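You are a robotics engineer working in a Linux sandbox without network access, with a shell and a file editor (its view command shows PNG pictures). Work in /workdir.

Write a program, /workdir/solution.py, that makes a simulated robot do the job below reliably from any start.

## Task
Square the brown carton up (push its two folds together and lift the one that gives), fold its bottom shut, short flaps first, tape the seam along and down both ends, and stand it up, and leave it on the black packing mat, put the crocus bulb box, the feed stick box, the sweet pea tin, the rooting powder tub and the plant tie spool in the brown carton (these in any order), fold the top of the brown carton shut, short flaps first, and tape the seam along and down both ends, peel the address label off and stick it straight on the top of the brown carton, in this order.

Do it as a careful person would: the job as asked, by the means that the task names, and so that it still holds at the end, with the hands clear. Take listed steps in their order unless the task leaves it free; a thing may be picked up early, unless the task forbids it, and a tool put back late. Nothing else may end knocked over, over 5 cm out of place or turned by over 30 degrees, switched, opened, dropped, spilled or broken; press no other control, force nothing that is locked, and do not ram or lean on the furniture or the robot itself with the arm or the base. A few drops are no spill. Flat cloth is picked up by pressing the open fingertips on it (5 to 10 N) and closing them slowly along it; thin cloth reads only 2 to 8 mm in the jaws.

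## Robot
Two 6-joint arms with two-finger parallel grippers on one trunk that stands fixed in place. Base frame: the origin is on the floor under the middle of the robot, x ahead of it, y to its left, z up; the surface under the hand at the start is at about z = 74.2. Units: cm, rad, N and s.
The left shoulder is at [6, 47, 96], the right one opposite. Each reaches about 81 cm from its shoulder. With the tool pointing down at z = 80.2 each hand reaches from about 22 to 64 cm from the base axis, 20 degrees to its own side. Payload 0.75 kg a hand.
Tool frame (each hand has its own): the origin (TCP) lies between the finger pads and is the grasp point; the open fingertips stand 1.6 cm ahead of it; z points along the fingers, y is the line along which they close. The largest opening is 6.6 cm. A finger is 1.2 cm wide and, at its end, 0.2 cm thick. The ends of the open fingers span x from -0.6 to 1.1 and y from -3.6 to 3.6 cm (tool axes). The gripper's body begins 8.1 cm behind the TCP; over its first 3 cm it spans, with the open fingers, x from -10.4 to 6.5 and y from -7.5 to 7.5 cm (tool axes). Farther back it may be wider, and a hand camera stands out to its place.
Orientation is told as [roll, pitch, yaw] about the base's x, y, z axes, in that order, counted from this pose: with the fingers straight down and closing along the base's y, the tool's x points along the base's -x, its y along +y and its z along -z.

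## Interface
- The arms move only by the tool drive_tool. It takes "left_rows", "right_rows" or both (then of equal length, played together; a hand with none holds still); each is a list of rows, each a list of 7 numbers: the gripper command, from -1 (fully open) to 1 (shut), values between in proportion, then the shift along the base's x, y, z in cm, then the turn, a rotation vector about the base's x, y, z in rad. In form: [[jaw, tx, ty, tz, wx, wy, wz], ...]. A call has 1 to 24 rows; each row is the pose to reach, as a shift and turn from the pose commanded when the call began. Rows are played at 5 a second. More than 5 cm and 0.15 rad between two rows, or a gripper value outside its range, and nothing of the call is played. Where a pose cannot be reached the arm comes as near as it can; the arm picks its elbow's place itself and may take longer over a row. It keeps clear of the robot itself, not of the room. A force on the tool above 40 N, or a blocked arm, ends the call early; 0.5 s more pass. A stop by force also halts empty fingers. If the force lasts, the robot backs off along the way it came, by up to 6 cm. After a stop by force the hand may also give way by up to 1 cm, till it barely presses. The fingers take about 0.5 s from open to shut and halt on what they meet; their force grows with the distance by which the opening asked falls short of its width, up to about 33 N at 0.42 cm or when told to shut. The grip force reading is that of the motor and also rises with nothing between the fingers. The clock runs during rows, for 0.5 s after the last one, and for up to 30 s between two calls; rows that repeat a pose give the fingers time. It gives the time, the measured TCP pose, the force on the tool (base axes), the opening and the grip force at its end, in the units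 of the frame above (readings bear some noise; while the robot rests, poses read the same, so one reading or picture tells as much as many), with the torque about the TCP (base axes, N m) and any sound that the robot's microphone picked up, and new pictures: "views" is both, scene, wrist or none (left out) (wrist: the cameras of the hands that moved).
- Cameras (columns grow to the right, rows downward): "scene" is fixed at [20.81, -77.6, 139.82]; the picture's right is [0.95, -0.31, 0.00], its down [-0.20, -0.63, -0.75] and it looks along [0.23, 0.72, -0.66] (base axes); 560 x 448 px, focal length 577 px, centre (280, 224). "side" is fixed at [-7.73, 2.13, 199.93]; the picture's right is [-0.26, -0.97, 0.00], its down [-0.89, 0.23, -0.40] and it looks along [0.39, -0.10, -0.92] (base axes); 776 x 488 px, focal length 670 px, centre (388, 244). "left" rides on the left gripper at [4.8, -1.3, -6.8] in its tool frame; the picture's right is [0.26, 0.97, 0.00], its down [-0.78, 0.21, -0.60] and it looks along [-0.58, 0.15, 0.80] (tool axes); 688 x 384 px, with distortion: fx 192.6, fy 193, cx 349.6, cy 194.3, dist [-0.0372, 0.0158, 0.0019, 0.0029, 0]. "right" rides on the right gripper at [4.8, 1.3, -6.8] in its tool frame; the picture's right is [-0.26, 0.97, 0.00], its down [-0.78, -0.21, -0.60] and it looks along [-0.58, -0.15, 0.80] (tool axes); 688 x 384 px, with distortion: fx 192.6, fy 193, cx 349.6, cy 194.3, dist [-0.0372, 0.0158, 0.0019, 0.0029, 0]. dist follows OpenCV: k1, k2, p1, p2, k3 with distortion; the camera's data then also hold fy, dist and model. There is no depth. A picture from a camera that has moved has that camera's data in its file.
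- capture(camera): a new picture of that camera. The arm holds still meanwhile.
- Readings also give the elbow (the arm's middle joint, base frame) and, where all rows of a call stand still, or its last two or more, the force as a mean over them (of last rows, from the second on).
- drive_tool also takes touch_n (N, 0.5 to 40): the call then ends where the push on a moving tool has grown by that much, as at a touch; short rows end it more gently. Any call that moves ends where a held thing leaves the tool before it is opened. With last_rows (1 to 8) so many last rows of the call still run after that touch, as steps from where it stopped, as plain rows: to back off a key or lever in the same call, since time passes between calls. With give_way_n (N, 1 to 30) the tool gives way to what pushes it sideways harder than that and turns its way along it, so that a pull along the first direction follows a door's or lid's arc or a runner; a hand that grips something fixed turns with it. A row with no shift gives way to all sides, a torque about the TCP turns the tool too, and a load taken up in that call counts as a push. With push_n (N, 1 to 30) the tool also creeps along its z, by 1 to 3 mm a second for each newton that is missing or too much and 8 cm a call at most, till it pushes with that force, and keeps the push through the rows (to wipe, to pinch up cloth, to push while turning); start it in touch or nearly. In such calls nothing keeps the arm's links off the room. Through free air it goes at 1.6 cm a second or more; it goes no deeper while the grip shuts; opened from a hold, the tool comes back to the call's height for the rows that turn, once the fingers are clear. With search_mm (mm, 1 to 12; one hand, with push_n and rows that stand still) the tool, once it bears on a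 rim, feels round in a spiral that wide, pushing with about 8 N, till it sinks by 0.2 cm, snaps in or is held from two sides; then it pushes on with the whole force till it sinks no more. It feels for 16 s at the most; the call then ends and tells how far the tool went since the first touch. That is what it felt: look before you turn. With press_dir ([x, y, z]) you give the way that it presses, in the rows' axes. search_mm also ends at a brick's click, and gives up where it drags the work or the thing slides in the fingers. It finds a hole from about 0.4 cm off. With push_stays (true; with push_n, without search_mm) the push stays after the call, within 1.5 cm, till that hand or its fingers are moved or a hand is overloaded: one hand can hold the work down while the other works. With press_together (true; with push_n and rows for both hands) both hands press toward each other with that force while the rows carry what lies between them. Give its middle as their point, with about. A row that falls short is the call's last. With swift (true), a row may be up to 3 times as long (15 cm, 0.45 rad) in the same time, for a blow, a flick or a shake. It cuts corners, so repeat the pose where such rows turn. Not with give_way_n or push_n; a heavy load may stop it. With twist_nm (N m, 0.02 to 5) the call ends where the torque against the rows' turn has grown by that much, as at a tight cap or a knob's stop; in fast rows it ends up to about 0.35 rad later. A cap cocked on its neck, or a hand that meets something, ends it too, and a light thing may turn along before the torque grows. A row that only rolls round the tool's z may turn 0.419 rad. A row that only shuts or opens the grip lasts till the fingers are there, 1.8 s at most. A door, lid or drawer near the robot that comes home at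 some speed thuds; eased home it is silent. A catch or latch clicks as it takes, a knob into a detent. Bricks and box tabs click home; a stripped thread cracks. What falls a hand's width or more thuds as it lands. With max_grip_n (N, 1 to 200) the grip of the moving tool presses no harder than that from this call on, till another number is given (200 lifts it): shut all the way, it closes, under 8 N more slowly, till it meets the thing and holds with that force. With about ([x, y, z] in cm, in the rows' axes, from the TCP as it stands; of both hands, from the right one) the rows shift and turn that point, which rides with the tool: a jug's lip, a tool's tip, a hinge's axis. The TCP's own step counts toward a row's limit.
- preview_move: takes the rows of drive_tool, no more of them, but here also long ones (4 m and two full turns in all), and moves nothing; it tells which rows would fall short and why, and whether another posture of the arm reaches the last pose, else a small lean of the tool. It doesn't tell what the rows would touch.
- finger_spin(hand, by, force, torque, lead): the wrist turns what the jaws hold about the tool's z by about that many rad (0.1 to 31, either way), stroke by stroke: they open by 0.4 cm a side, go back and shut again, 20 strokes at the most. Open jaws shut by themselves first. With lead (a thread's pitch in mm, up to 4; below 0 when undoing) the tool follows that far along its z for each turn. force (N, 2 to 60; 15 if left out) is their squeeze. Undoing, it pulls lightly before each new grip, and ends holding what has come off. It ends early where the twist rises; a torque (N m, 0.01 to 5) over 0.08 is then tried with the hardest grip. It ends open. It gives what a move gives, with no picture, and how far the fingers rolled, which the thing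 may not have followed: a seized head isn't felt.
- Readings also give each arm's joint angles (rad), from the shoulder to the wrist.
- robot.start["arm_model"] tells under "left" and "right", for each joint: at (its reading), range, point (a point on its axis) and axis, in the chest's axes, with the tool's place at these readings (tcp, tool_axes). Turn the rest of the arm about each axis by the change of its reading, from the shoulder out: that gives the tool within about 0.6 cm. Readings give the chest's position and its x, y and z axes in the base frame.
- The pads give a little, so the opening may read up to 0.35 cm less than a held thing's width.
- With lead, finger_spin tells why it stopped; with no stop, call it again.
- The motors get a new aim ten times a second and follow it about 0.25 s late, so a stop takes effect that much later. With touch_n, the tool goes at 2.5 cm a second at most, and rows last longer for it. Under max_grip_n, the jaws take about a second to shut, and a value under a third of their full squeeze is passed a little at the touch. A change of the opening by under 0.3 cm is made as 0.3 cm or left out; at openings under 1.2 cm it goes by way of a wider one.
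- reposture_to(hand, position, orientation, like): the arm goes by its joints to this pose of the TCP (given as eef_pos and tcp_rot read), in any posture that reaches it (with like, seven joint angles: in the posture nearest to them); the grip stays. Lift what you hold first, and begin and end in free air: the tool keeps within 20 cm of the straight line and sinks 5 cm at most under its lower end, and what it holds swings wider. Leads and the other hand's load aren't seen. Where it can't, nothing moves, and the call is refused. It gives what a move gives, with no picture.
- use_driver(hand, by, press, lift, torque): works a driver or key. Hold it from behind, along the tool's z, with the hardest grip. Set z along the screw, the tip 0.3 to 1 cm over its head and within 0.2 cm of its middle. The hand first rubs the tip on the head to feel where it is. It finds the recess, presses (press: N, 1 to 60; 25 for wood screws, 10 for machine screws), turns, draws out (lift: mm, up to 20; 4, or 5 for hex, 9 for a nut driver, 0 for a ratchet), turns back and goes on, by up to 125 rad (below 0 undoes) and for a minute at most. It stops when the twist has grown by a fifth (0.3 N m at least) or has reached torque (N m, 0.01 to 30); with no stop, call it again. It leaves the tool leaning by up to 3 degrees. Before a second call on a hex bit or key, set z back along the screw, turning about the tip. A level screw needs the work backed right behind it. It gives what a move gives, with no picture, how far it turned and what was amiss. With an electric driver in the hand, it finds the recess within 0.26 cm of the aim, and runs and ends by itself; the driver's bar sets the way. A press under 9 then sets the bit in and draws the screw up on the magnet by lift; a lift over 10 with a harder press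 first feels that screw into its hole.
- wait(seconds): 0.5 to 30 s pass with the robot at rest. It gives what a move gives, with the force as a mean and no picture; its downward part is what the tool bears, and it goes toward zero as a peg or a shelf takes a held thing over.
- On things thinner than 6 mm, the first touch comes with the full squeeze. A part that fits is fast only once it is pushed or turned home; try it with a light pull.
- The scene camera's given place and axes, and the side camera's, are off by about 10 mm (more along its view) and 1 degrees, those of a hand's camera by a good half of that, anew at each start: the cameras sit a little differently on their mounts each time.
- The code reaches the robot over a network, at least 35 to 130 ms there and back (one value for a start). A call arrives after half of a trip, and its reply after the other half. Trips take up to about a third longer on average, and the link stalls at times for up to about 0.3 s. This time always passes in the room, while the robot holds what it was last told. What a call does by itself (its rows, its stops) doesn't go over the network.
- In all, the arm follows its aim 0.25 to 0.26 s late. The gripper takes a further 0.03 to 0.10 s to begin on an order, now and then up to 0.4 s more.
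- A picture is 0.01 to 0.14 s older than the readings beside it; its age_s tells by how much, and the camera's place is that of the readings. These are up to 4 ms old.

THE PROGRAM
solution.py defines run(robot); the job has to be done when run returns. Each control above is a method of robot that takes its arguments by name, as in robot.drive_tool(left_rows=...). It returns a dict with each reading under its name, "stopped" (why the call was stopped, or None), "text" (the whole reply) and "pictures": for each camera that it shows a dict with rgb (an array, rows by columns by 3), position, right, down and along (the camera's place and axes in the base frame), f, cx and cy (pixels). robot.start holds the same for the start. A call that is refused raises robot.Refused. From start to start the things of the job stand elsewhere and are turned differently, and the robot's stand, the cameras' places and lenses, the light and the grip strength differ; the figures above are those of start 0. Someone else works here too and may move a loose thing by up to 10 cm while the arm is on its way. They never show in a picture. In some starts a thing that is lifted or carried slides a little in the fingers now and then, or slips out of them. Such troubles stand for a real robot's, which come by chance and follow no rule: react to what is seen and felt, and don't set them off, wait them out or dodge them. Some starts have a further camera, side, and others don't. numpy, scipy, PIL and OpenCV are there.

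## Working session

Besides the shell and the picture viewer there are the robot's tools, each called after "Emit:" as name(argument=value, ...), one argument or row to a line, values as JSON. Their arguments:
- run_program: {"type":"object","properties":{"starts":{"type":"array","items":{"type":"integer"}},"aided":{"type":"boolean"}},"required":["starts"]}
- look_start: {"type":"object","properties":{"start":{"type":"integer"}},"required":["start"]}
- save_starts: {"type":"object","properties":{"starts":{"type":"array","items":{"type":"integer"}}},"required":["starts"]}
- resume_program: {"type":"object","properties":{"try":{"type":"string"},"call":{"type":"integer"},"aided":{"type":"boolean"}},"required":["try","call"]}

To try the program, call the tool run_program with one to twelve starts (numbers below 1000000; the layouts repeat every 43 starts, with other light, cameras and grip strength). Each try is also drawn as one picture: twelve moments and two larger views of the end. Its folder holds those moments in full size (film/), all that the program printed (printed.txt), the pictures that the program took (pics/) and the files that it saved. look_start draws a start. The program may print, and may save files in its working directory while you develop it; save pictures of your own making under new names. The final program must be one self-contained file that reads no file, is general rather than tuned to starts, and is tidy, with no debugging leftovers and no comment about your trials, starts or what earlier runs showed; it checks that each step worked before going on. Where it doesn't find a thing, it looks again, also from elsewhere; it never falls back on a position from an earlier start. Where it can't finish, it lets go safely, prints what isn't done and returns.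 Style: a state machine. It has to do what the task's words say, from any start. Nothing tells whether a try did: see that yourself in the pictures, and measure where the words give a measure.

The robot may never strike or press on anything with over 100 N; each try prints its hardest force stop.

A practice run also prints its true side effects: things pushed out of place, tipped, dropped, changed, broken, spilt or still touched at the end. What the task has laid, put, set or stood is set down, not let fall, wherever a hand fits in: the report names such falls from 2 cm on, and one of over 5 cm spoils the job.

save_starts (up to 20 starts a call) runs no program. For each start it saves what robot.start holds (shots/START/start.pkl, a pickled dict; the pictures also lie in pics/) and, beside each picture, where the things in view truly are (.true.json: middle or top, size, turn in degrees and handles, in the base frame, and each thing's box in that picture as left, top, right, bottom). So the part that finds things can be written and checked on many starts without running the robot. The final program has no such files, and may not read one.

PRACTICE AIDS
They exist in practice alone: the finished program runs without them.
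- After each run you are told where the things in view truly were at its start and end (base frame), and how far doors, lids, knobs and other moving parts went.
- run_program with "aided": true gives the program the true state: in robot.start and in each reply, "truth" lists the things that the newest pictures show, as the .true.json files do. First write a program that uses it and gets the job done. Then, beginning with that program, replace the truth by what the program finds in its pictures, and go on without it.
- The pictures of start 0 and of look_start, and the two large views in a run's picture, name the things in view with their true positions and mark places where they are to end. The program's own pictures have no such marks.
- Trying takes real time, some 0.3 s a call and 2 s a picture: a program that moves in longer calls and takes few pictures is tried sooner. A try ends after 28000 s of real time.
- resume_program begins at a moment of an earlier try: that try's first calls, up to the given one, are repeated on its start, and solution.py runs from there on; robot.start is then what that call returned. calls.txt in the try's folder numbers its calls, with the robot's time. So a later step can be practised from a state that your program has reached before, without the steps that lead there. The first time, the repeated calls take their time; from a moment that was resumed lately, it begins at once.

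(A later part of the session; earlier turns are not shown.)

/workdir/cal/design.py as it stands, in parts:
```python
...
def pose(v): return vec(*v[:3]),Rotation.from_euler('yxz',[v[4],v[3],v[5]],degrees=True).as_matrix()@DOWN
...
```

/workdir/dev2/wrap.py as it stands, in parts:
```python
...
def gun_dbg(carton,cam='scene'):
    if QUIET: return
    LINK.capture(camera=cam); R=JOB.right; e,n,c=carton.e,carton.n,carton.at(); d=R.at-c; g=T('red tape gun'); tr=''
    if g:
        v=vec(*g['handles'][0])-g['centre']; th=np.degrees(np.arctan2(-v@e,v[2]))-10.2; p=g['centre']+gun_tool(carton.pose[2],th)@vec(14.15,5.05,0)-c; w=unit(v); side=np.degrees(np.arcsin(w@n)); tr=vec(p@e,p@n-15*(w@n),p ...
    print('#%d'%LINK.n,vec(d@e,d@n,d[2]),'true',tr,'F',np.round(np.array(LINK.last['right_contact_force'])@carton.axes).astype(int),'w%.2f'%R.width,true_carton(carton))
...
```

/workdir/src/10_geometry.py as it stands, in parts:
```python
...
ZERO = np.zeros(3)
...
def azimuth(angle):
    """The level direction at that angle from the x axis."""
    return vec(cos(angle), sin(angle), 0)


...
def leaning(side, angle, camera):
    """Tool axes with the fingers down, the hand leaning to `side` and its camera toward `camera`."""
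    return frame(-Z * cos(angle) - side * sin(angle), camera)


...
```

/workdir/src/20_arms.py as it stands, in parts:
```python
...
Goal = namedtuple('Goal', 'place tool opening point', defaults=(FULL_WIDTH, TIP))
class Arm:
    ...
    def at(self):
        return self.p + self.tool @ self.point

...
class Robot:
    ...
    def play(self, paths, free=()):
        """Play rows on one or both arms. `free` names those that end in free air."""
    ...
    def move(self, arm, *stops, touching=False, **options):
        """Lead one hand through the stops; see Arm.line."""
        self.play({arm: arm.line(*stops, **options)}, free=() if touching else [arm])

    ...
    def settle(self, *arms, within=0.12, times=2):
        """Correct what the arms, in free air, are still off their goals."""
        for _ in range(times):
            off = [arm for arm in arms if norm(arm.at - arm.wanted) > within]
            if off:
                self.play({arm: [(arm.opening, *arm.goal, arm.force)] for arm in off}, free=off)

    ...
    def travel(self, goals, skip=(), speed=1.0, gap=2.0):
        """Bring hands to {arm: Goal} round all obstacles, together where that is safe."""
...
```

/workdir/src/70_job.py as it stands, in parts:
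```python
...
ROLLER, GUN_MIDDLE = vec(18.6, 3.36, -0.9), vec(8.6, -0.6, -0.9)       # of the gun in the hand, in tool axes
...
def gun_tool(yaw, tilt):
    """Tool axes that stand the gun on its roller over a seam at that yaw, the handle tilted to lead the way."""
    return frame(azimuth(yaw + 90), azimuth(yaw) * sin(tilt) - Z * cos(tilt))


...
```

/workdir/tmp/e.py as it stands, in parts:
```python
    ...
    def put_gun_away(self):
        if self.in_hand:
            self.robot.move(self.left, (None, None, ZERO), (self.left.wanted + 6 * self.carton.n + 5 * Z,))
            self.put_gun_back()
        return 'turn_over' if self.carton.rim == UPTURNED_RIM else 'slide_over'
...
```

```bash
cd /workdir && cat > tmp/x2.py <<'EOF'
def x_g(self):
    robot, left, right, carton = self.robot, self.left, self.right, self.carton
    def roller(s, up, tilt, along=0.0, down=0.0, n=1.1):
        return carton.at(s, n, up), gun_tool(carton.pose[2], tilt), along * carton.e - down * Z
    def roll(*steps, touching=True, step=1):
        robot.move(right, *[roller(*st) for st in steps], step=step, touching=touching); gun_dbg(carton)
    robot.travel({right: Goal(*roller(15, -3.8, -10)[:2], 0, ROLLER)}); robot.settle(right)
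    roll((12.7,-3.8,-10),(12.6,-3.8,-10,-5))
    roll((12.6,-1.8,-10,-5))
    roll((12.6,0.6,-10,-5))
    roll((14.1,0.8,-10),(14.1,3.5,-10),(8.8,3.5,-10))
    roll((8.8, 1.8, -10, 0, 8), (2.5, 1.8, -5, 0, 8))
    robot.move(left, (None, None, ZERO), (left.wanted + 3 * Z - carton.e,))
    side, hold = azimuth(carton.pose[2] + 125), carton.at(1, 4, 0.55)
    robot.travel({left: Goal(hold + 10 * (side + Z), leaning(side, 58, -Z), 0)})
    roll((-3.5, 1.8, 10, 0, 8), (-9, 1.7, 25, 0, 8))
    robot.move(left, (hold + 1.5 * Z,))
    robot.move(left, (hold, None, -16 * Z), touching=True)
    roll((-12.3,1.4,30,0,6),(-13.6,1.0,36,0,5),(-14.4,0.2,50))
    N=1.8
    roll((-14.2,-0.5,60,0,0,N),(-12.7,-0.6,60,0,0,N),(-12.6,-0.6,60,4,0,N))
    roll((-12.6,-2.5,60,4,0,N))
    roll((-12.6,-4.3,60,4,0,N))
    roll((-19, -4, 45), (-22, 5, 23), touching=False)
    self.put_gun_away()
    return 'x_look'
EOF
./mk -r 107_start81 x_tape FIRST=x_g ARMS=r tmp/x1.py tmp/x2.py
```

```text
107_start81 167; 
```

Emit:
resume_program(
  try="107_start81",
  call=167,
  aided=true,
)

```text
start 81: the program ran to its end; ended at 372 s after 44 calls; force stops 0; side effects: none; picture: runs/126_start81/film.png
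truly, at the start (base frame, cm): brown carton middle [38.5, 0.5, 74.4], turned -90.0 degrees; black packing mat top [38.5, -7.0, 74.2], turned 90.0 degrees; crocus bulb box middle [42.2, 19.1, 76.1], turned 167.0 degrees; brown carton inside top [34.0, 0.5, 82.0], turned -90.0 degrees; feed stick box middle [40.1, 32.0, 75.2], turned 94.0 degrees; sweet pea tin middle [56.8, 1.0, 75.2], turned -118.0 degrees; rooting powder tub middle [51.4, 30.5, 76.0], turned -148.0 degrees; plant tie spool middle [54.8, 9.7, 76.2], turned -179.0 degrees; address label middle [61.5, -17.0, 81.5], turned -90.0 degrees; hanging planter middle [57.0, 41.0, 121.1], turned 90.0 degrees; brown carton back bottom flap middle [29.6, -14.5, 75.3], turned to 0.0 degrees (shut 90.0, open 0.0); brown carton back wall middle [38.5, -14.5, 75.3], turned to 178.0 degrees (shut 90.0, open 0.0); brown carton left wall middle [38.5, 4.0, 75.0], turned to 2.0 degrees (shut 90.0, open 0.0); brown carton left top flap middle [47.0, 4.0, 75.0], turned to 0.0 degrees (shut 90.0, open 0.0); brown carton front bottom flap middle [29.6, 0.5, 74.4], turned to 0.0 degrees (shut 90.0, open 0.0); brown carton left bottom flap middle [30.0, 4.0, 75.0], turned to 0.0 degrees (shut 90.0, open 0.0)
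truly, at the end (base frame, cm): brown carton middle [41.1, -7.9, 86.8], turned 139.0 degrees; crocus bulb box middle [42.3, 19.3, 76.1], turned 166.0 degrees; brown carton inside top [36.1, -13.7, 91.3], turned 139.0 degrees; feed stick box middle [40.1, 32.0, 75.2], turned 94.0 degrees; sweet pea tin middle [29.6, 27.4, 75.1], turned -39.0 degrees; rooting powder tub middle [51.4, 30.5, 76.0], turned -148.0 degrees; plant tie spool middle [54.8, 9.7, 76.2], turned -179.0 degrees; address label middle [61.5, -17.0, 81.5], turned -90.0 degrees; brown carton right wall middle [27.9, -6.5, 86.8], turned to 92.4 degrees (shut 90.0, open 0.0); brown carton left wall middle [44.8, -21.2, 86.8], turned to 92.4 degrees (shut 90.0, open 0.0); brown carton right bottom flap middle [30.9, -8.9, 91.4], turned to 92.5 degrees (shut 90.0, open 0.0); brown carton left bottom flap middle [41.8, -18.8, 91.4], turned to 91.6 degrees (shut 90.0, open 0.0); red tape gun middle [43.4, -35.9, 76.9], turned 3.0 degrees; brown carton left top flap middle [44.8, -21.2, 78.4], turned to 0.0 degrees (shut 90.0, open 0.0); brown carton right top flap middle [27.9, -6.5, 78.4], turned to -0.0 degrees (shut 90.0, open 0.0); brown carton front bottom flap middle [38.6, -10.7, 91.9], turned to 90.4 degrees (shut 90.0, open 0.0)
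truly, parts that move: brown carton back bottom flap turns from 90 (shut) to 0 (open) degrees: 0 at the start, 0 to 90.4 on the way, 90.1 at the end; brown carton back wall turns from 90 (shut) to 0 (open) degrees: 178 at the start, 87.6 to 178 on the way, 87.6 at the end; brown carton left wall turns from 90 (shut) to 0 (open) degrees: 2 at the start, 2 to 92.4 on the way, 92.4 at the end; brown carton left top flap turns from 90 (shut) to 0 (open) degrees: 0 at the start, 0 to 0 on the way, 0 at the end; brown carton front bottom flap turns from 90 (shut) to 0 (open) degrees: 0 at the start, 0 to 90.4 on the way, 90.4 at the end; brown carton left bottom flap turns from 90 (shut) to 0 (open) degrees: 0 at the start, 0 to 91.8 on the way, 91.6 at the end; brown carton right bottom flap turns from 90 (shut) to 0 (open) degrees: 92.5 at the start, 92.5 to 92.5 on the way, 92.5 at the end; brown carton right wall turns from 90 (shut) to 0 (open) degrees: 92.4 at the start, 92.4 to 92.4 on the way, 92.4 at the end
09:38:47 end #211 t372 real 55
```

```bash
cd /workdir && cat runs/126*/log.txt
```

```text
== #167 t292 r0 x_g
#171 [11.6  1.1 -3.8] true [ 11.9   1.1  -4.5 -10.1  -1.7 135.   92. ] F [ 8  5 -6] w2.08 carton off [-0.9 -0.6  1.3]
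#173 [11.3  1.2 -1.7] true [ 11.9   1.5  -2.8  -9.2  -2.5 130.   92. ] F [  3  -1 -10] w2.08 carton off [-0.9 -0.6  1.3]
#175 [11.2  1.2  0.7] true [ 11.9   1.3  -0.4  -9.3  -1.7 131.   92. ] F [  4   1 -10] w2.08 carton off [-0.9 -0.6  1.3]
#177 [8.6 0.9 3.3] true [  8.6   1.6   2.4  -9.2  -3.4 125.   93. ] F [ 5  7 -4] w2.05 carton off [-0.9 -0.6  1.3]
  #178 heard rrip
#179 [2.9 1.  1.9] true [  2.4   0.1   1.4  -5.1   0.2 147.   89. ] F [4 4 6] w2.08 carton off [-0.9 -0.8  1.3]
  #182 heard rrrip
#183 [-9.   1.2  1.8] true [ -8.5   0.1   1.5  25.7   1.2 -47.   87. ] F [ 4 -3  5] w2.08 carton off [-0.9 -0.8  1.3]
  #186 heard rip
#187 [-14.6   0.9  -0. ] true [-14.1   0.1  -0.   50.2   1.1 -45.   86. ] F [ 5 -5 -3] w2.08 carton off [-0.9 -0.8  1.3]
  #188 heard rip
#189 [-12.3   1.7  -1.1] true [-13.2  -0.   -2.8  55.6   3.7 -47.   87. ] F [-9  5 -7] w2.21 carton off [-0.9 -0.8  1.3]
#191 [-12.    1.7  -2.2] true [-13.4  -0.7  -4.2  54.3   5.  -48.   88. ] F [-5  1  0] w2.18 carton off [-0.9 -0.8  1.3]
#193 [-11.9   1.7  -4.1] true [-13.3  -1.6  -5.9  54.6   8.  -52.   89. ] F [-5  2  0] w2.21 carton off [-0.9 -0.8  1.3]
  #194 heard snap
#196 [-22.    1.    4.3] true [-23.6   1.    3.4  17.8  -0.9 -41.   89. ] F [-2  1 -8] w2.13 carton off [-0.9 -0.8  1.3]
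== #206 t360 r47 x_look
end #211 t372 real 55
```

View /workdir/runs/126_start81/ends.png

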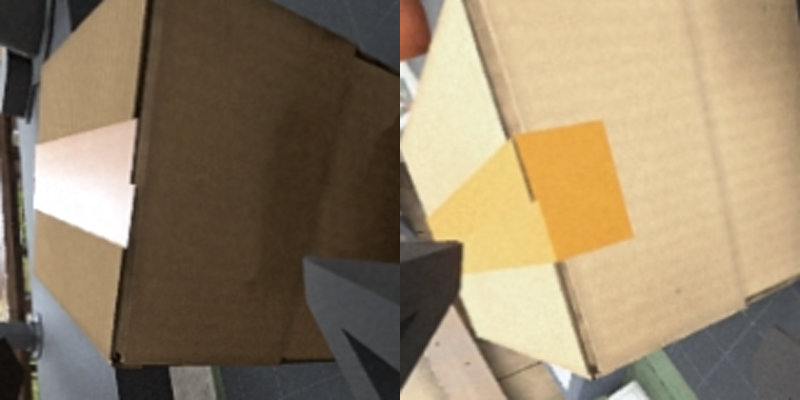

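```bash
cd /workdir && grep -n "class TapeGun" -A42 src/60_things.py; python3 - <<'EOF'
import json,glob
for f in glob.glob('shots/81/pics/*scene*.true.json')+glob.glob('start0/pics/*scene*.true.json'):
    d=json.load(open(f)); 
    for t in (d if isinstance(d,list) else d.get('things',d)):
        if 'gun' in str(t): print(t)
EOF
cat > tmp/x2.py <<'EOF'
def x_g(self):
    robot, left, right, carton = self.robot, self.left, self.right, self.carton
    def roller(s, up, tilt, along=0.0, down=0.0, n=0.6):
        return carton.at(s, n, up), gun_tool(carton.pose[2], tilt), along * carton.e - down * Z
    def roll(*steps, touching=True, step=1):
        robot.move(right, *[roller(*st) for st in steps], step=step, touching=touching); gun_dbg(carton)
    robot.travel({right: Goal(*roller(15, -3.8, -10)[:2], 0, ROLLER)}); robot.settle(right)
    robot.sounds=''
    for s in np.arange(12,7.9,-0.5):
        roll((s,-3.8,-10))
        if 'rip' in robot.sounds or right.width>2.35: break
    for up in (-2.8,-1.8,-0.8,0.2): roll((s,up,-10))
    roll((14.1,0.2,-10),(14.1,3.5,-10),(8.8,3.5,-10))
    roll((8.8, 1.8, -10, 0, 8), (2.5, 1.8, -5, 0, 8))
    robot.move(left, (None, None, ZERO), (left.wanted + 3 * Z - carton.e,))
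    side, hold = azimuth(carton.pose[2] + 125), carton.at(1, 4, 0.55)
    robot.travel({left: Goal(hold + 10 * (side + Z), leaning(side, 58, -Z), 0)})
    roll((-3.5, 1.8, 10, 0, 8), (-9, 1.7, 25, 0, 8))
    robot.move(left, (hold + 1.5 * Z,))
    robot.move(left, (hold, None, -16 * Z), touching=True)
    roll((-12.3,1.4,30,0,6),(-13.6,1.0,36,0,5),(-14.4,0.2,50))
    N=1.8
    roll((-14.2,-0.5,60,0,0,N)); robot.sounds=''
    for s in np.arange(-12.5,-8.9,0.5):
        roll((s,-0.5,60,0,0,N))
        if 'rip' in robot.sounds or right.width>2.35: break
    for up in (-1.5,-2.5,-3.5,-4.5): roll((s+0.5,up,60,0,0,N))
    roll((-19, -4, 45), (-22, 5, 23), touching=False)
    self.put_gun_away()
    return 'x_look'
EOF
./mk -r 107_start81 x_tape FIRST=x_g ARMS=r tmp/x1.py tmp/x2.py
```

```text
91:class TapeGun(Thing):
92-    """The gun as it lies on its side. Its origin is the roller and its handle points along -x."""
93-
94-    HUB = vec(-10.3, 6.35, 0)
95-
96-    def __init__(self):
97-        red = np.concatenate([block((-29.2, -16.3), (2.55, 4.55), (1.5, 4.45)), drum(3.6, (5.3, 5.5), 12) + self.HUB])
98-        super().__init__('tape gun', (31, 5.6, 5.6), [(dict(red=1), red)], period=360, middle=(-14, 2), least=0.5)
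99-        self.least_area = 35
100-
101-    def solid(self):
102-        hub = vec(*self.pose[:2], self.centre[2]) + self.axes @ self.HUB
103-        return Solids([super().solid(), Solid(hub, (11.2, 11.2, 5.6), round=True)])
104-
105-
106-def packing_mat():
107-    mat = Thing('mat', (30, 44, 0.2), [(dict(dark=1, card=0.3), block((-15, 15), (-22, 22), (0, 0.2))[5:])], least=0.2)
108-    mat.slack = (0.5,)
109-    return mat
110-
111-
112-def address_label():
113-    faces = block((-5.7, 5.7), (-3.8, 3.8), (0, 7.5))[5:]
114-    return Thing('label', (11.4, 7.6, 7.5), [(dict(pale=1, dark=-0.6), faces)])
115-
116-
117-def flat_carton():
118-    """Its x runs from the bottom flaps to the top flaps; its two folds lie at the ends of y."""
119-    faces = np.concatenate([block((-12.55, 12.55), (-18.2, 18.2), (0.2, 1.1)), block((-5, 5), (-18.6, 18.6), (0.2, 1.1))])
120-    return Thing('carton', (25, 37, 1.3), [(CARD, faces)], least=0.5)
121-
122-
123-class Tube(Thing):
124-    """The carton on its front wall. Its pose is that wall's, and the angle at which the end walls rise."""
125-
126-    slack = (3, 6)
127-
128-    def __init__(self, pose):
129-        super().__init__('carton', (25, 30, 16), [(CARD, None)], least=0.55)
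130-        self.pose = pose
131-
132-    def shapes(self, poses):
133-        rise = 15.35 * (np.outer(sin(poses[:, 3]), Z) - np.outer(cos(poses[:, 3]), Y))
107_start81 167; 
```

Emit:
resume_program(
  try="107_start81",
  call=167,
  aided=true,
)

```text
start 81: the program ran to its end; ended at 388 s after 79 calls; force stops 0; side effects: none; picture: runs/127_start81/film.png
truly, at the start (base frame, cm): brown carton middle [38.5, 0.5, 74.4], turned -90.0 degrees; black packing mat top [38.5, -7.0, 74.2], turned 90.0 degrees; crocus bulb box middle [42.2, 19.1, 76.1], turned 167.0 degrees; brown carton inside top [34.0, 0.5, 82.0], turned -90.0 degrees; feed stick box middle [40.1, 32.0, 75.2], turned 94.0 degrees; sweet pea tin middle [56.8, 1.0, 75.2], turned -118.0 degrees; rooting powder tub middle [51.4, 30.5, 76.0], turned -148.0 degrees; plant tie spool middle [54.8, 9.7, 76.2], turned -179.0 degrees; address label middle [61.5, -17.0, 81.5], turned -90.0 degrees; hanging planter middle [57.0, 41.0, 121.1], turned 90.0 degrees; brown carton back bottom flap middle [29.6, -14.5, 75.3], turned to 0.0 degrees (shut 90.0, open 0.0); brown carton back wall middle [38.5, -14.5, 75.3], turned to 178.0 degrees (shut 90.0, open 0.0); brown carton left wall middle [38.5, 4.0, 75.0], turned to 2.0 degrees (shut 90.0, open 0.0); brown carton left top flap middle [47.0, 4.0, 75.0], turned to 0.0 degrees (shut 90.0, open 0.0); brown carton front bottom flap middle [29.6, 0.5, 74.4], turned to 0.0 degrees (shut 90.0, open 0.0); brown carton left bottom flap middle [30.0, 4.0, 75.0], turned to 0.0 degrees (shut 90.0, open 0.0)
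truly, at the end (base frame, cm): brown carton middle [41.2, -7.8, 86.8], turned 139.0 degrees; crocus bulb box middle [42.3, 19.3, 76.1], turned 166.0 degrees; brown carton inside top [36.1, -13.6, 91.3], turned 139.0 degrees; feed stick box middle [40.1, 32.0, 75.2], turned 94.0 degrees; sweet pea tin middle [29.6, 27.4, 75.1], turned -39.0 degrees; rooting powder tub middle [51.4, 30.5, 76.0], turned -148.0 degrees; plant tie spool middle [54.8, 9.7, 76.2], turned -179.0 degrees; address label middle [61.5, -17.0, 81.5], turned -90.0 degrees; brown carton right wall middle [27.9, -6.5, 86.8], turned to 92.4 degrees (shut 90.0, open 0.0); brown carton left wall middle [44.8, -21.2, 86.8], turned to 92.4 degrees (shut 90.0, open 0.0); brown carton right bottom flap middle [30.9, -8.9, 91.4], turned to 92.5 degrees (shut 90.0, open 0.0); brown carton left bottom flap middle [41.8, -18.8, 91.4], turned to 91.6 degrees (shut 90.0, open 0.0); red tape gun middle [43.4, -36.2, 76.9], turned 5.0 degrees; brown carton left top flap middle [44.8, -21.2, 78.4], turned to 0.0 degrees (shut 90.0, open 0.0); brown carton right top flap middle [27.9, -6.5, 78.4], turned to -0.0 degrees (shut 90.0, open 0.0); brown carton front bottom flap middle [38.7, -10.7, 91.9], turned to 90.4 degrees (shut 90.0, open 0.0)
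truly, parts that move: brown carton back bottom flap turns from 90 (shut) to 0 (open) degrees: 0 at the start, 0 to 90.4 on the way, 90.1 at the end; brown carton back wall turns from 90 (shut) to 0 (open) degrees: 178 at the start, 87.6 to 178 on the way, 87.6 at the end; brown carton left wall turns from 90 (shut) to 0 (open) degrees: 2 at the start, 2 to 92.4 on the way, 92.4 at the end; brown carton left top flap turns from 90 (shut) to 0 (open) degrees: 0 at the start, 0 to 0 on the way, 0 at the end; brown carton front bottom flap turns from 90 (shut) to 0 (open) degrees: 0 at the start, 0 to 90.4 on the way, 90.4 at the end; brown carton left bottom flap turns from 90 (shut) to 0 (open) degrees: 0 at the start, 0 to 92 on the way, 91.6 at the end; brown carton right bottom flap turns from 90 (shut) to 0 (open) degrees: 92.5 at the start, 92.5 to 92.5 on the way, 92.5 at the end; brown carton right wall turns from 90 (shut) to 0 (open) degrees: 92.4 at the start, 92.4 to 92.4 on the way, 92.4 at the end
09:41:29 end #246 t388 real 67
```

```bash
cd /workdir && cat runs/127*/log.txt
```

```text
== #167 t292 r0 x_g
#172 [12.   0.5 -3.9] true [ 12.    0.1  -4.5  -9.3  -0.8 136.   91. ] F [ 6  5 -7] w2.05 carton off [-0.9 -0.6  1.3]
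#174 [12.   0.5 -4. ] true [ 12.2   0.3  -4.9  -8.4  -1.6 134.   91. ] F [ 8  6 -7] w2.05 carton off [-0.9 -0.6  1.3]
#176 [11.9  0.5 -4. ] true [ 12.    0.2  -4.8  -8.4  -1.6 132.   92. ] F [ 8  6 -7] w2.05 carton off [-0.9 -0.6  1.3]
#178 [11.7  0.5 -3.9] true [ 11.9   0.1  -4.8  -7.6  -1.6 130.   92. ] F [ 9  5 -7] w2.08 carton off [-0.9 -0.6  1.3]
#180 [11.4  0.4 -3.9] true [ 12.2   0.3  -4.9  -5.8  -2.4 124.   92. ] F [ 8  5 -6] w2.08 carton off [-0.9 -0.6  1.3]
#182 [10.9  0.5 -4. ] true [ 11.9   0.3  -5.1  -5.   -2.3 117.   92. ] F [ 9  6 -8] w2.13 carton off [-0.9 -0.6  1.3]
#184 [10.4  0.5 -4. ] true [ 12.    0.6  -5.2  -3.2  -3.1 107.   92. ] F [10  6 -6] w2.16 carton off [-0.9 -0.6  1.3]
#186 [10.   0.5 -4.1] true [11.8  0.6 -5.3 -2.3 -3.  88.  93. ] F [10  6 -7] w2.21 carton off [-0.9 -0.6  1.3]
#188 [ 9.6  0.5 -4. ] true [12.1  0.6 -5.4 -0.1 -3.4 64.  93. ] F [ 8  6 -7] w2.24 carton off [-0.9 -0.6  1.3]
#190 [ 9.3  0.3 -3. ] true [12.   0.6 -4.6  0.3 -2.9 50.  93. ] F [  4  -1 -11] w2.29 carton off [-0.9 -0.6  1.3]
#192 [ 9.2  0.4 -2.2] true [11.9  0.9 -3.7  0.3 -3.8 49.  93. ] F [  4  -1 -11] w2.29 carton off [-0.9 -0.6  1.3]
#194 [ 9.3  0.4 -1.1] true [11.9  0.9 -2.6  0.3 -3.8 47.  93. ] F [  3   0 -11] w2.29 carton off [-0.9 -0.6  1.3]
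#196 [ 9.3  0.4 -0.1] true [11.9  0.9 -1.7  0.3 -3.8 46.  93. ] F [ 3  0 -9] w2.29 carton off [-0.9 -0.6  1.3]
#198 [8.6 0.5 3.2] true [  8.7   1.5   2.   -8.7  -4.6 113.   95. ] F [ 5  7 -5] w2.08 carton off [-0.9 -0.6  1.3]
  #199 heard rrip
#200 [2.9 0.5 2. ] true [  2.   -0.6   1.4  -6.4   0.6 145.   89. ] F [3 4 5] w2.05 carton off [-0.9 -0.8  1.3]
  #203 heard rrrip
#204 [-9.   0.8  1.9] true [ -8.3  -0.3   1.5  26.1   0.7 -44.   89. ] F [ 3 -4  5] w2.00 carton off [-0.9 -0.8  1.3]
  #207 heard rip
#208 [-14.5   0.4   0. ] true [-13.8  -0.5  -0.   50.9   1.5 -44.   88. ] F [ 5 -5 -4] w2.00 carton off [-0.9 -0.8  1.3]
#210 [-14.2   1.7  -0.6] true [-13.7   0.9  -0.5  60.6   0.8 -44.   88. ] F [ 5 -5 -3] w2.00 carton off [-0.9 -0.8  1.3]
#212 [-13.6   1.5  -1.4] true [-13.2   0.7  -1.6  59.6   0.4 -43.   88. ] F [-10   5  -6] w2.00 carton off [-0.9 -0.8  1.3]
#214 [-13.1   1.5  -1.3] true [-13.3   0.1  -2.2  57.1   2.1 -45.   89. ] F [-9  5 -7] w2.08 carton off [-0.9 -0.8  1.3]
#216 [-12.5   1.6  -1.3] true [-13.3  -1.1  -2.7  55.    5.4 -49.   90. ] F [-10   5  -8] w2.13 carton off [-0.9 -0.8  1.3]
#218 [-12.3   1.5  -1.3] true [-13.3  -1.4  -2.9  54.3   5.8 -49.   90. ] F [-10   6  -8] w2.16 carton off [-0.9 -0.8  1.3]
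  #219 heard rip
#220 [-12.    1.5  -1.2] true [-13.2  -1.3  -3.1  53.    5.4 -48.   90. ] F [-10   5  -7] w2.21 carton off [-0.9 -0.8  1.3]
  #221 heard rip
#222 [-11.5   1.6  -1.6] true [-13.3  -1.   -4.   50.4   4.1 -47.   90. ] F [-6 -1  0] w2.29 carton off [-0.9 -0.8  1.3]
#224 [-11.4   1.6  -2.5] true [-13.2  -1.   -4.9  50.6   4.5 -48.   90. ] F [-5  0  0] w2.29 carton off [-0.9 -0.8  1.3]
#226 [-11.4   1.6  -3.6] true [-13.3  -1.1  -6.   50.1   4.5 -48.   90. ] F [-5  0 -1] w2.29 carton off [-1.  -0.7  1.3]
#228 [-11.4   1.6  -4.6] true [-13.3  -1.1  -7.   50.1   4.5 -47.   90. ] F [-6  0  0] w2.29 carton off [-1.  -0.7  1.3]
  #229 heard snap
#231 [-21.9   0.6   4.2] true [-23.3   0.9   3.2  18.5  -2.1 -36.   91. ] F [-1  0 -8] w2.16 carton off [-0.9 -0.6  1.3]
== #241 t375 r61 x_look
end #246 t388 real 67
```

View /workdir/runs/127_start81/ends.png

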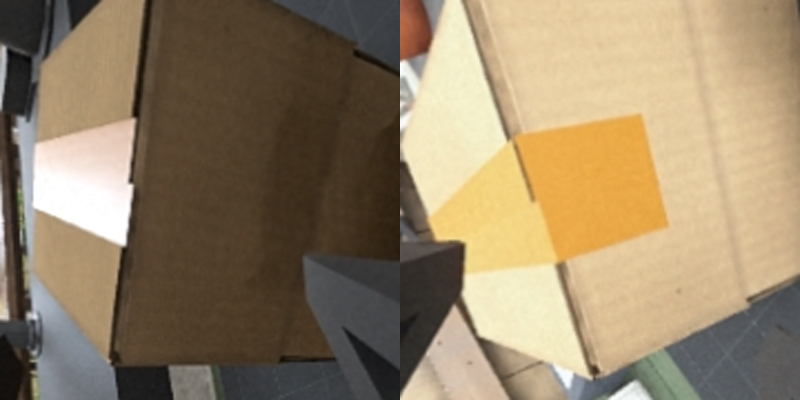

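```bash
cd /workdir && ls runs/107_start81/pics | head -80 | tr '\n' ' '; cat tools/pic.py; grep -n "gun" runs/107_start81/log.txt | head; grep -l gun -r shots/81/pics/*.true.json | head -2; python3 -c "
import json,glob
f=sorted(glob.glob('start0/pics/*.json'));print(f)
"
```

```text
170_left.json 170_left.png 181_scene.json 181_scene.png 182_right.json 182_right.png 183_left.json 183_left.png 187_right.json 187_right.png 199_scene.json 199_scene.png 201_scene.json 201_scene.png 203_scene.json 203_scene.png 205_scene.json 205_scene.png 207_scene.json 207_scene.png 212_scene.json 212_scene.png 216_scene.json 216_scene.png 218_scene.json 218_scene.png 220_scene.json 220_scene.png 222_scene.json 222_scene.png 224_scene.json 224_scene.png 226_scene.json 226_scene.png 228_scene.json 228_scene.png 241_right.json 241_right.png 245_left.json 245_left.png """pic.py RUN START cam x y z halfsize_cm px cols call...: crops round a point of pictures taken at calls -> tmp/a.png"""
import sys,glob,cv2,numpy as np,json,re
run,st,cam=sys.argv[1:4]; P=np.array(list(map(float,sys.argv[4:7]))); H=float(sys.argv[7]); px=int(sys.argv[8]); cols=int(sys.argv[9]); calls=list(map(int,sys.argv[10:]))
d='runs/%s_start%s/'%(run,st)
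C=[l.split() for l in open(d+'calls.txt') if re.match(r'\d',l)]
caps=[int(c[0]) for c in C if c[3]=='capture']
fs=sorted((int(f.split('/')[-1].split('_')[0]),f) for f in glob.glob(d+'pics/*.png')); fs=[f for k,f in fs if k>0]
m=dict(zip(caps[::-1],fs[::-1])); ims=[]; ks=[]
for c in calls:
    k=min((k for k in m if cam=='any' or cam in m[k].split('/')[-1]),key=lambda k:abs(k-c)); ks.append(k)
    j=json.load(open(m[k][:-3]+'json')); im=cv2.imread(m[k])
    v=P-j['position']; z=v@j['along']; u=int(j['cx']+j['f']*(v@j['right'])/z); w=int(j['cy']+j['f']*(v@j['down'])/z); h=int(j['f']*H/z)
    im=cv2.copyMakeBorder(im,400,400,400,400,0)
    ims.append(cv2.resize(im[w+400-h:w+400+h,u+400-h:u+400+h],(px,px),interpolation=cv2.INTER_CUBIC))
while len(ims)%cols: ims.append(0*ims[0])
print(ks); cv2.imwrite('tmp/a.png',np.vstack([np.hstack(ims[i:i+cols]) for i in range(0,len(ims),cols)]))
6:#159 see tape gun [ 57.8 -39.8   5.2] q1.7 moved 0.1 None
7:#164 gun r[ 0.3  0.  -0.1] F[-6 -3  6] w2.1 _[41.2 -7.8 86.8] y139 t90 bbf90 bw87 fbf89 lbf91 rbf92 rw92
['start0/pics/000_left.json', 'start0/pics/000_right.json', 'start0/pics/000_scene.json', 'start0/pics/000_side.json']grep: shots/81/pics/*.true.json: No such file or directory
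```

```bash
cd /workdir && python3 - <<'EOF'
import cv2,numpy as np
a=cv2.imread('runs/107_start81/pics/187_right.png')
a=cv2.resize(a[60:340,150:560],None,fx=2.4,fy=2.4,interpolation=cv2.INTER_CUBIC)
cv2.imwrite('tmp/b.png',a)
EOF
python3 tools/pic.py 127 81 any 45 -22 98 20 500 2 172 188
```

```text
[172, 188]
```

View /workdir/tmp/b.png

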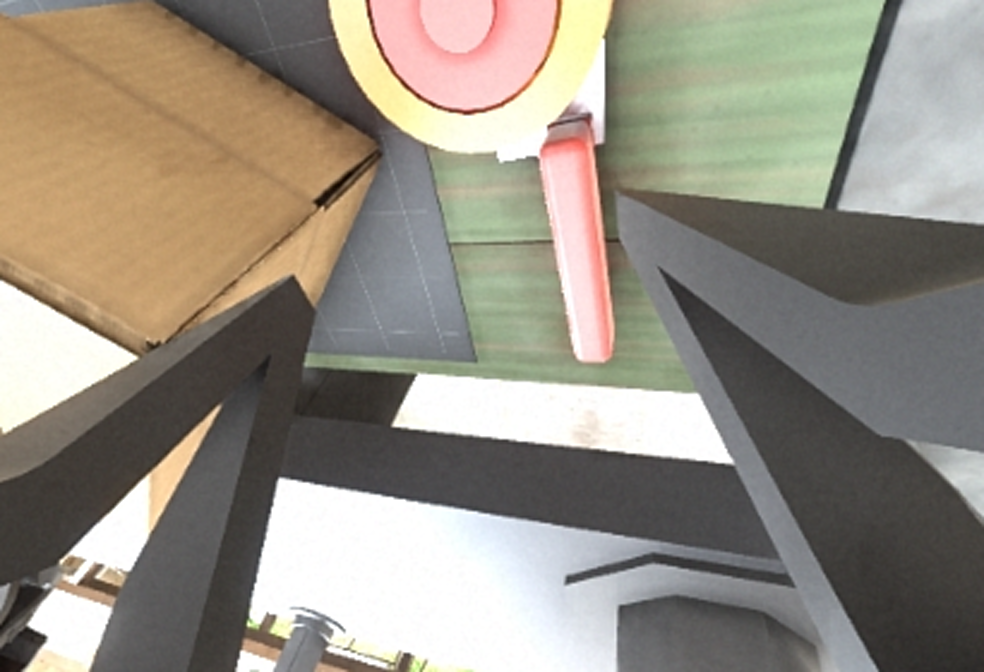

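View /workdir/tmp/a.png

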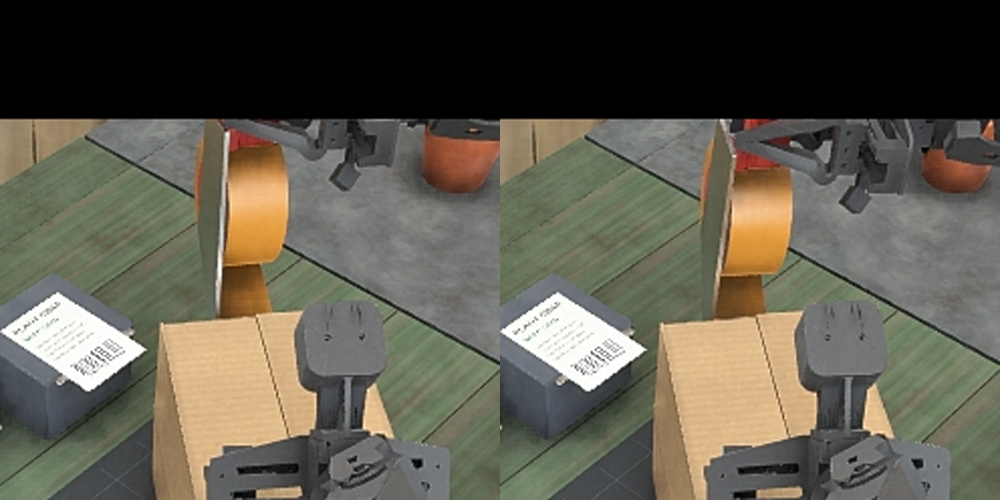

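```bash
cd /workdir && cat > tmp/ortho.py <<'EOF'
import sys,json,cv2,numpy as np,glob
def ortho(f,c,z,H=22,s=20):
    j=json.load(open(f[:-3]+'json')); im=cv2.imread(f)
    g=np.arange(-H,H,1/s); X,Y=np.meshgrid(c[0]+g,c[1]-g); P=np.stack([X,Y,0*X+z],-1)-j['position']
    a=P@np.array(j['along']); x=P@np.array(j['right'])/a; y=P@np.array(j['down'])/a
    if 'dist' in j:
        k1,k2,p1,p2,k3=j['dist']; r=x*x+y*y; d=1+k1*r+k2*r*r; x,y=x*d+2*p1*x*y+p2*(r+2*x*x),y*d+p1*(r+2*y*y)+2*p2*x*y
    return cv2.remap(im,(j['cx']+j['f']*x).astype('f4'),(j['cy']+j.get('fy',j['f'])*y).astype('f4'),cv2.INTER_CUBIC)
f=sorted(glob.glob('runs/106_start81/pics/*right.png'))
print(f[:12])
cv2.imwrite('tmp/a.png',np.vstack([np.hstack([ortho(x,(50,-38),76.9,15,16) for x in f[i:i+3]]) for i in (1,4)]))
EOF
python3 tmp/ortho.py
```

```text
['runs/106_start81/pics/000_right.png', 'runs/106_start81/pics/005_right.png', 'runs/106_start81/pics/009_right.png', 'runs/106_start81/pics/012_right.png', 'runs/106_start81/pics/016_right.png', 'runs/106_start81/pics/019_right.png', 'runs/106_start81/pics/023_right.png', 'runs/106_start81/pics/026_right.png', 'runs/106_start81/pics/030_right.png', 'runs/106_start81/pics/035_right.png', 'runs/106_start81/pics/077_right.png', 'runs/106_start81/pics/120_right.png']
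```

View /workdir/tmp/a.png

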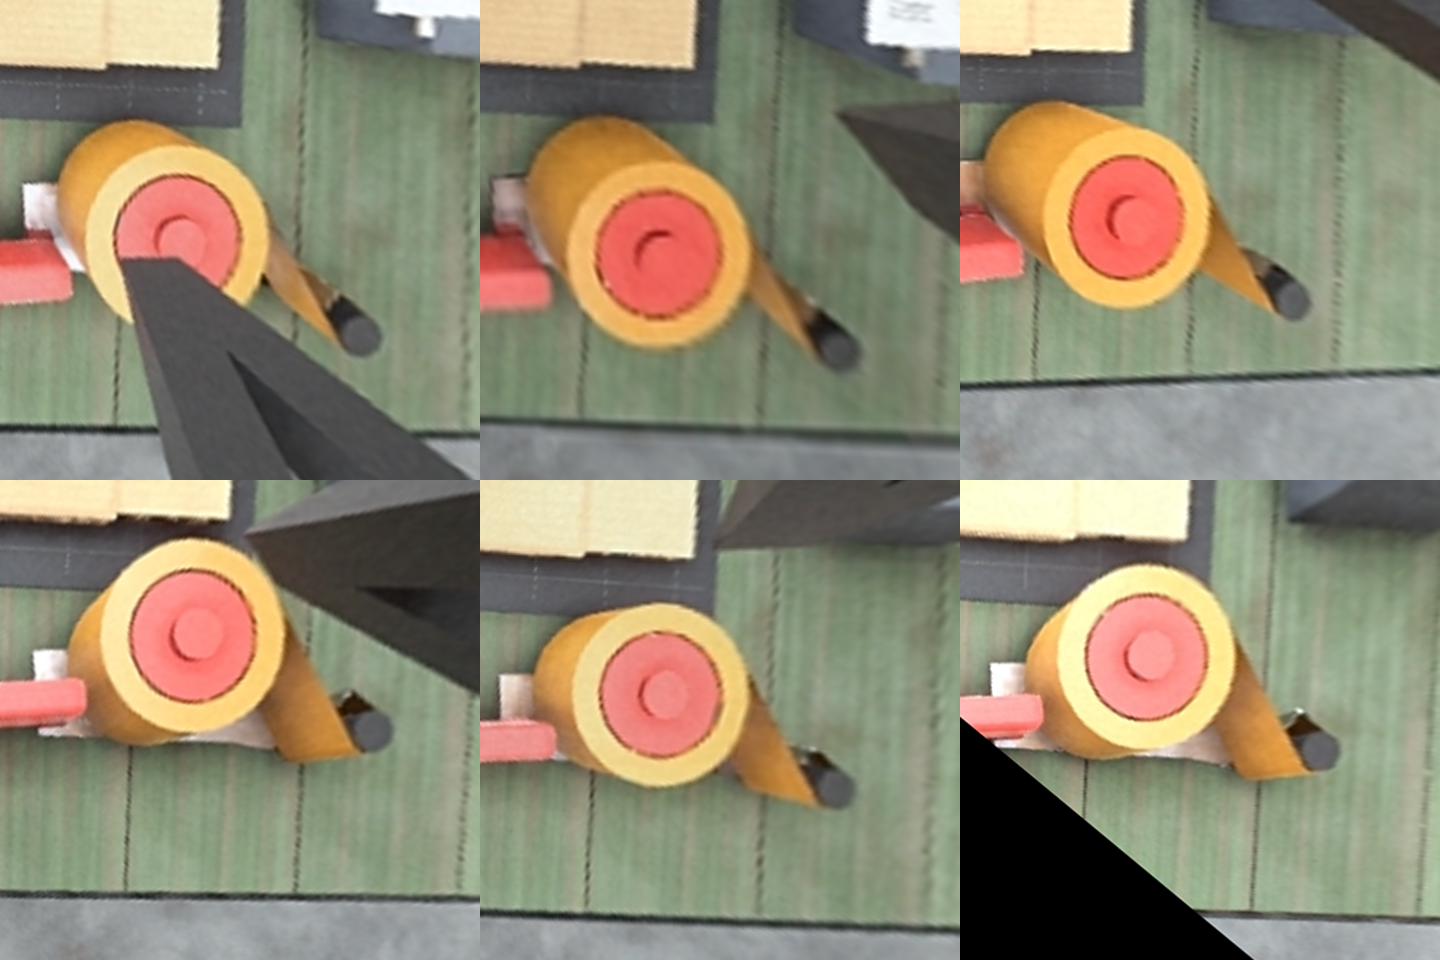

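```bash
cd /workdir && cat > tmp/x2.py <<'EOF'
def x_g(self):
    robot, left, right, carton = self.robot, self.left, self.right, self.carton
    def roller(s, up, tilt, along=0.0, down=0.0, n=0.6):
        return carton.at(s, n, up), gun_tool(carton.pose[2], tilt), along * carton.e - down * Z
    def row(*a):
        p,t,F=roller(*a); return (0,p-t@ROLLER,t,F)
    robot.travel({right: Goal(*roller(15, -3.8, -10)[:2], 0, ROLLER)}); robot.settle(right)
    for tilt in (-10,0):
      for depth,off in ((1.5,1.5),(2.5,1.5),(2,2.8),(3.3,1.5),(4,0.8)):
        o=[]
        for up in (-3.8,-1.0,-3.8,-1.0):
            robot.move(right,roller(12+off,up,tilt),touching=True); robot.sounds=''
            robot.play({right:[row(12-depth,up,tilt)]*2+[row(12+off,up,tilt)]})
            o.append(robot.sounds)
        print('trial',tilt,depth,off,o); gun_dbg(carton)
    return 'done'
EOF
./mk -r 107_start81 x_tape FIRST=x_g ARMS=r tmp/x1.py tmp/x2.py
```

```text
107_start81 167; 
```

Emit:
resume_program(
  try="107_start81",
  call=167,
  aided=true,
)

```text
start 81: the program ran to its end; ended at 385 s after 92 calls; force stops 0; side effects: sw carton back bottom is still touched; sw carton front bottom is still touched; sw gun is still touched; picture: runs/128_start81/film.png
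truly, at the start (base frame, cm): brown carton middle [38.5, 0.5, 74.4], turned -90.0 degrees; black packing mat top [38.5, -7.0, 74.2], turned 90.0 degrees; crocus bulb box middle [42.2, 19.1, 76.1], turned 167.0 degrees; brown carton inside top [34.0, 0.5, 82.0], turned -90.0 degrees; feed stick box middle [40.1, 32.0, 75.2], turned 94.0 degrees; sweet pea tin middle [56.8, 1.0, 75.2], turned -118.0 degrees; rooting powder tub middle [51.4, 30.5, 76.0], turned -148.0 degrees; plant tie spool middle [54.8, 9.7, 76.2], turned -179.0 degrees; address label middle [61.5, -17.0, 81.5], turned -90.0 degrees; hanging planter middle [57.0, 41.0, 121.1], turned 90.0 degrees; brown carton back bottom flap middle [29.6, -14.5, 75.3], turned to 0.0 degrees (shut 90.0, open 0.0); brown carton back wall middle [38.5, -14.5, 75.3], turned to 178.0 degrees (shut 90.0, open 0.0); brown carton left wall middle [38.5, 4.0, 75.0], turned to 2.0 degrees (shut 90.0, open 0.0); brown carton left top flap middle [47.0, 4.0, 75.0], turned to 0.0 degrees (shut 90.0, open 0.0); brown carton front bottom flap middle [29.6, 0.5, 74.4], turned to 0.0 degrees (shut 90.0, open 0.0); brown carton left bottom flap middle [30.0, 4.0, 75.0], turned to 0.0 degrees (shut 90.0, open 0.0)
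truly, at the end (base frame, cm): brown carton middle [40.2, -5.9, 86.8], turned 145.0 degrees; crocus bulb box middle [42.3, 19.3, 76.1], turned 166.0 degrees; brown carton inside top [35.9, -12.2, 91.3], turned 145.0 degrees; feed stick box middle [40.1, 32.0, 75.2], turned 94.0 degrees; sweet pea tin middle [29.6, 27.4, 75.1], turned -39.0 degrees; rooting powder tub middle [51.4, 30.5, 76.0], turned -148.0 degrees; plant tie spool middle [54.8, 9.7, 76.2], turned -179.0 degrees; address label middle [61.5, -17.0, 81.5], turned -90.0 degrees; brown carton right bottom flap middle [30.1, -8.0, 91.4], turned to 92.3 degrees (shut 90.0, open 0.0); brown carton front bottom flap middle [38.1, -9.0, 91.9], turned to 89.9 degrees (shut 90.0, open 0.0); brown carton right wall middle [26.9, -6.0, 86.8], turned to 92.2 degrees (shut 90.0, open 0.0); brown carton back bottom flap middle [34.1, -15.7, 91.9], turned to 90.4 degrees (shut 90.0, open 0.0); red tape gun middle [51.5, -25.1, 102.6], turned 41.0 degrees; brown carton back wall middle [32.0, -18.8, 86.8], turned to 87.8 degrees (shut 90.0, open 0.0); brown carton left bottom flap middle [42.1, -16.7, 91.4], turned to 91.8 degrees (shut 90.0, open 0.0); brown carton right top flap middle [26.9, -6.0, 78.3], turned to -0.0 degrees (shut 90.0, open 0.0)
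truly, parts that move: brown carton back bottom flap turns from 90 (shut) to 0 (open) degrees: 0 at the start, 0 to 90.4 on the way, 90.4 at the end; brown carton back wall turns from 90 (shut) to 0 (open) degrees: 178 at the start, 87.6 to 178 on the way, 87.8 at the end; brown carton left wall turns from 90 (shut) to 0 (open) degrees: 2 at the start, 2 to 2 on the way, 2 at the end; brown carton left top flap turns from 90 (shut) to 0 (open) degrees: 0 at the start, 0 to 0 on the way, 0 at the end; brown carton front bottom flap turns from 90 (shut) to 0 (open) degrees: 0 at the start, 0 to 89.9 on the way, 89.9 at the end; brown carton left bottom flap turns from 90 (shut) to 0 (open) degrees: 0 at the start, 0 to 91.8 on the way, 91.8 at the end; brown carton right bottom flap turns from 90 (shut) to 0 (open) degrees: 92.5 at the start, 92.3 to 92.5 on the way, 92.3 at the end; brown carton right wall turns from 90 (shut) to 0 (open) degrees: 92.4 at the start, 92.2 to 92.4 on the way, 92.2 at the end
09:44:41 trial -10 1.5 1.5 ['', '', '', '']
 trial -10 2.5 1.5 ['', '', '', '']
 trial -10 2 2.8 ['', '', '', '']
 trial -10 3.3 1.5 ['', '', '', '']
 trial -10 4 0.8 ['', '', '', '']
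 trial 0 1.5 1.5 ['', '', '', '']
 trial 0 2.5 1.5 ['', '', '', '']
 trial 0 2 2.8 ['', '', '', '']
 trial 0 3.3 1.5 ['', '', '', '']
 trial 0 4 0.8 ['', '', '', '']
 end #259 t385 real 72
```

```bash
cd /workdir && grep -v heard runs/128*/log.txt
```

```text
== #167 t292 r0 x_g
trial -10 1.5 1.5 ['', '', '', '']
#178 [13.5  0.4 -0.9] true [ 13.8   1.4  -2.   -8.7  -5.5 107.   96. ] F [-4 -5 -3] w2.05 carton off [-0.9 -0.6  1.3]
trial -10 2.5 1.5 ['', '', '', '']
#187 [13.8  0.4 -1.1] true [ 14.2   2.9  -2.7  -7.6  -9.7  87.  100. ] F [-5 -5 -3] w2.05 carton off [-1.1 -0.6  2.3]
trial -10 2 2.8 ['', '', '', '']
#196 [15.   0.5 -1.1] true [ 15.5   3.5  -2.8  -7.5 -11.5  85.  101. ] F [-6 -6 -5] w2.05 carton off [-1.2 -0.5  2.3]
trial -10 3.3 1.5 ['', '', '', '']
#205 [13.7  0.5 -1.1] true [ 14.2   4.2  -3.2  -7.4 -13.1  80.  103. ] F [-5 -6 -4] w1.98 carton off [-1.4 -0.4  3.3]
trial -10 4 0.8 ['', '', '', '']
#214 [12.9  0.4 -1. ] true [ 13.4   4.6  -3.4  -6.8 -14.6  77.  105. ] F [-5 -6 -4] w1.95 carton off [-1.6 -0.3  4.3]
trial 0 1.5 1.5 ['', '', '', '']
#223 [13.9  0.3 -0.9] true [ 14.4   4.4  -3.2   2.  -14.1  41.  104. ] F [-3 -6 -3] w1.95 carton off [-1.6 -0.3  4.3]
trial 0 2.5 1.5 ['', '', '', '']
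#232 [13.9  0.3 -1. ] true [ 14.5   4.7  -3.4   2.1 -14.9  41.  105. ] F [-4 -6 -4] w1.95 carton off [-1.8 -0.   6.3]
trial 0 2 2.8 ['', '', '', '']
#241 [15.   0.3 -1.1] true [ 15.8   4.9  -3.4   2.6 -15.5  41.  105. ] F [-4 -5 -3] w1.95 carton off [-1.8 -0.   6.3]
trial 0 3.3 1.5 ['', '', '', '']
#250 [13.8  0.3 -1. ] true [ 14.6   5.1  -3.5   2.7 -16.3  40.  106. ] F [-5 -5 -4] w1.95 carton off [-2.1  0.1  6.3]
trial 0 4 0.8 ['', '', '', '']
#259 [13.   0.3 -1.1] true [ 13.8   5.8  -3.7   2.8 -17.9  41.  107. ] F [-4 -6 -5] w1.95 carton off [-2.1  0.2  7.3]
end #259 t385 real 72
```

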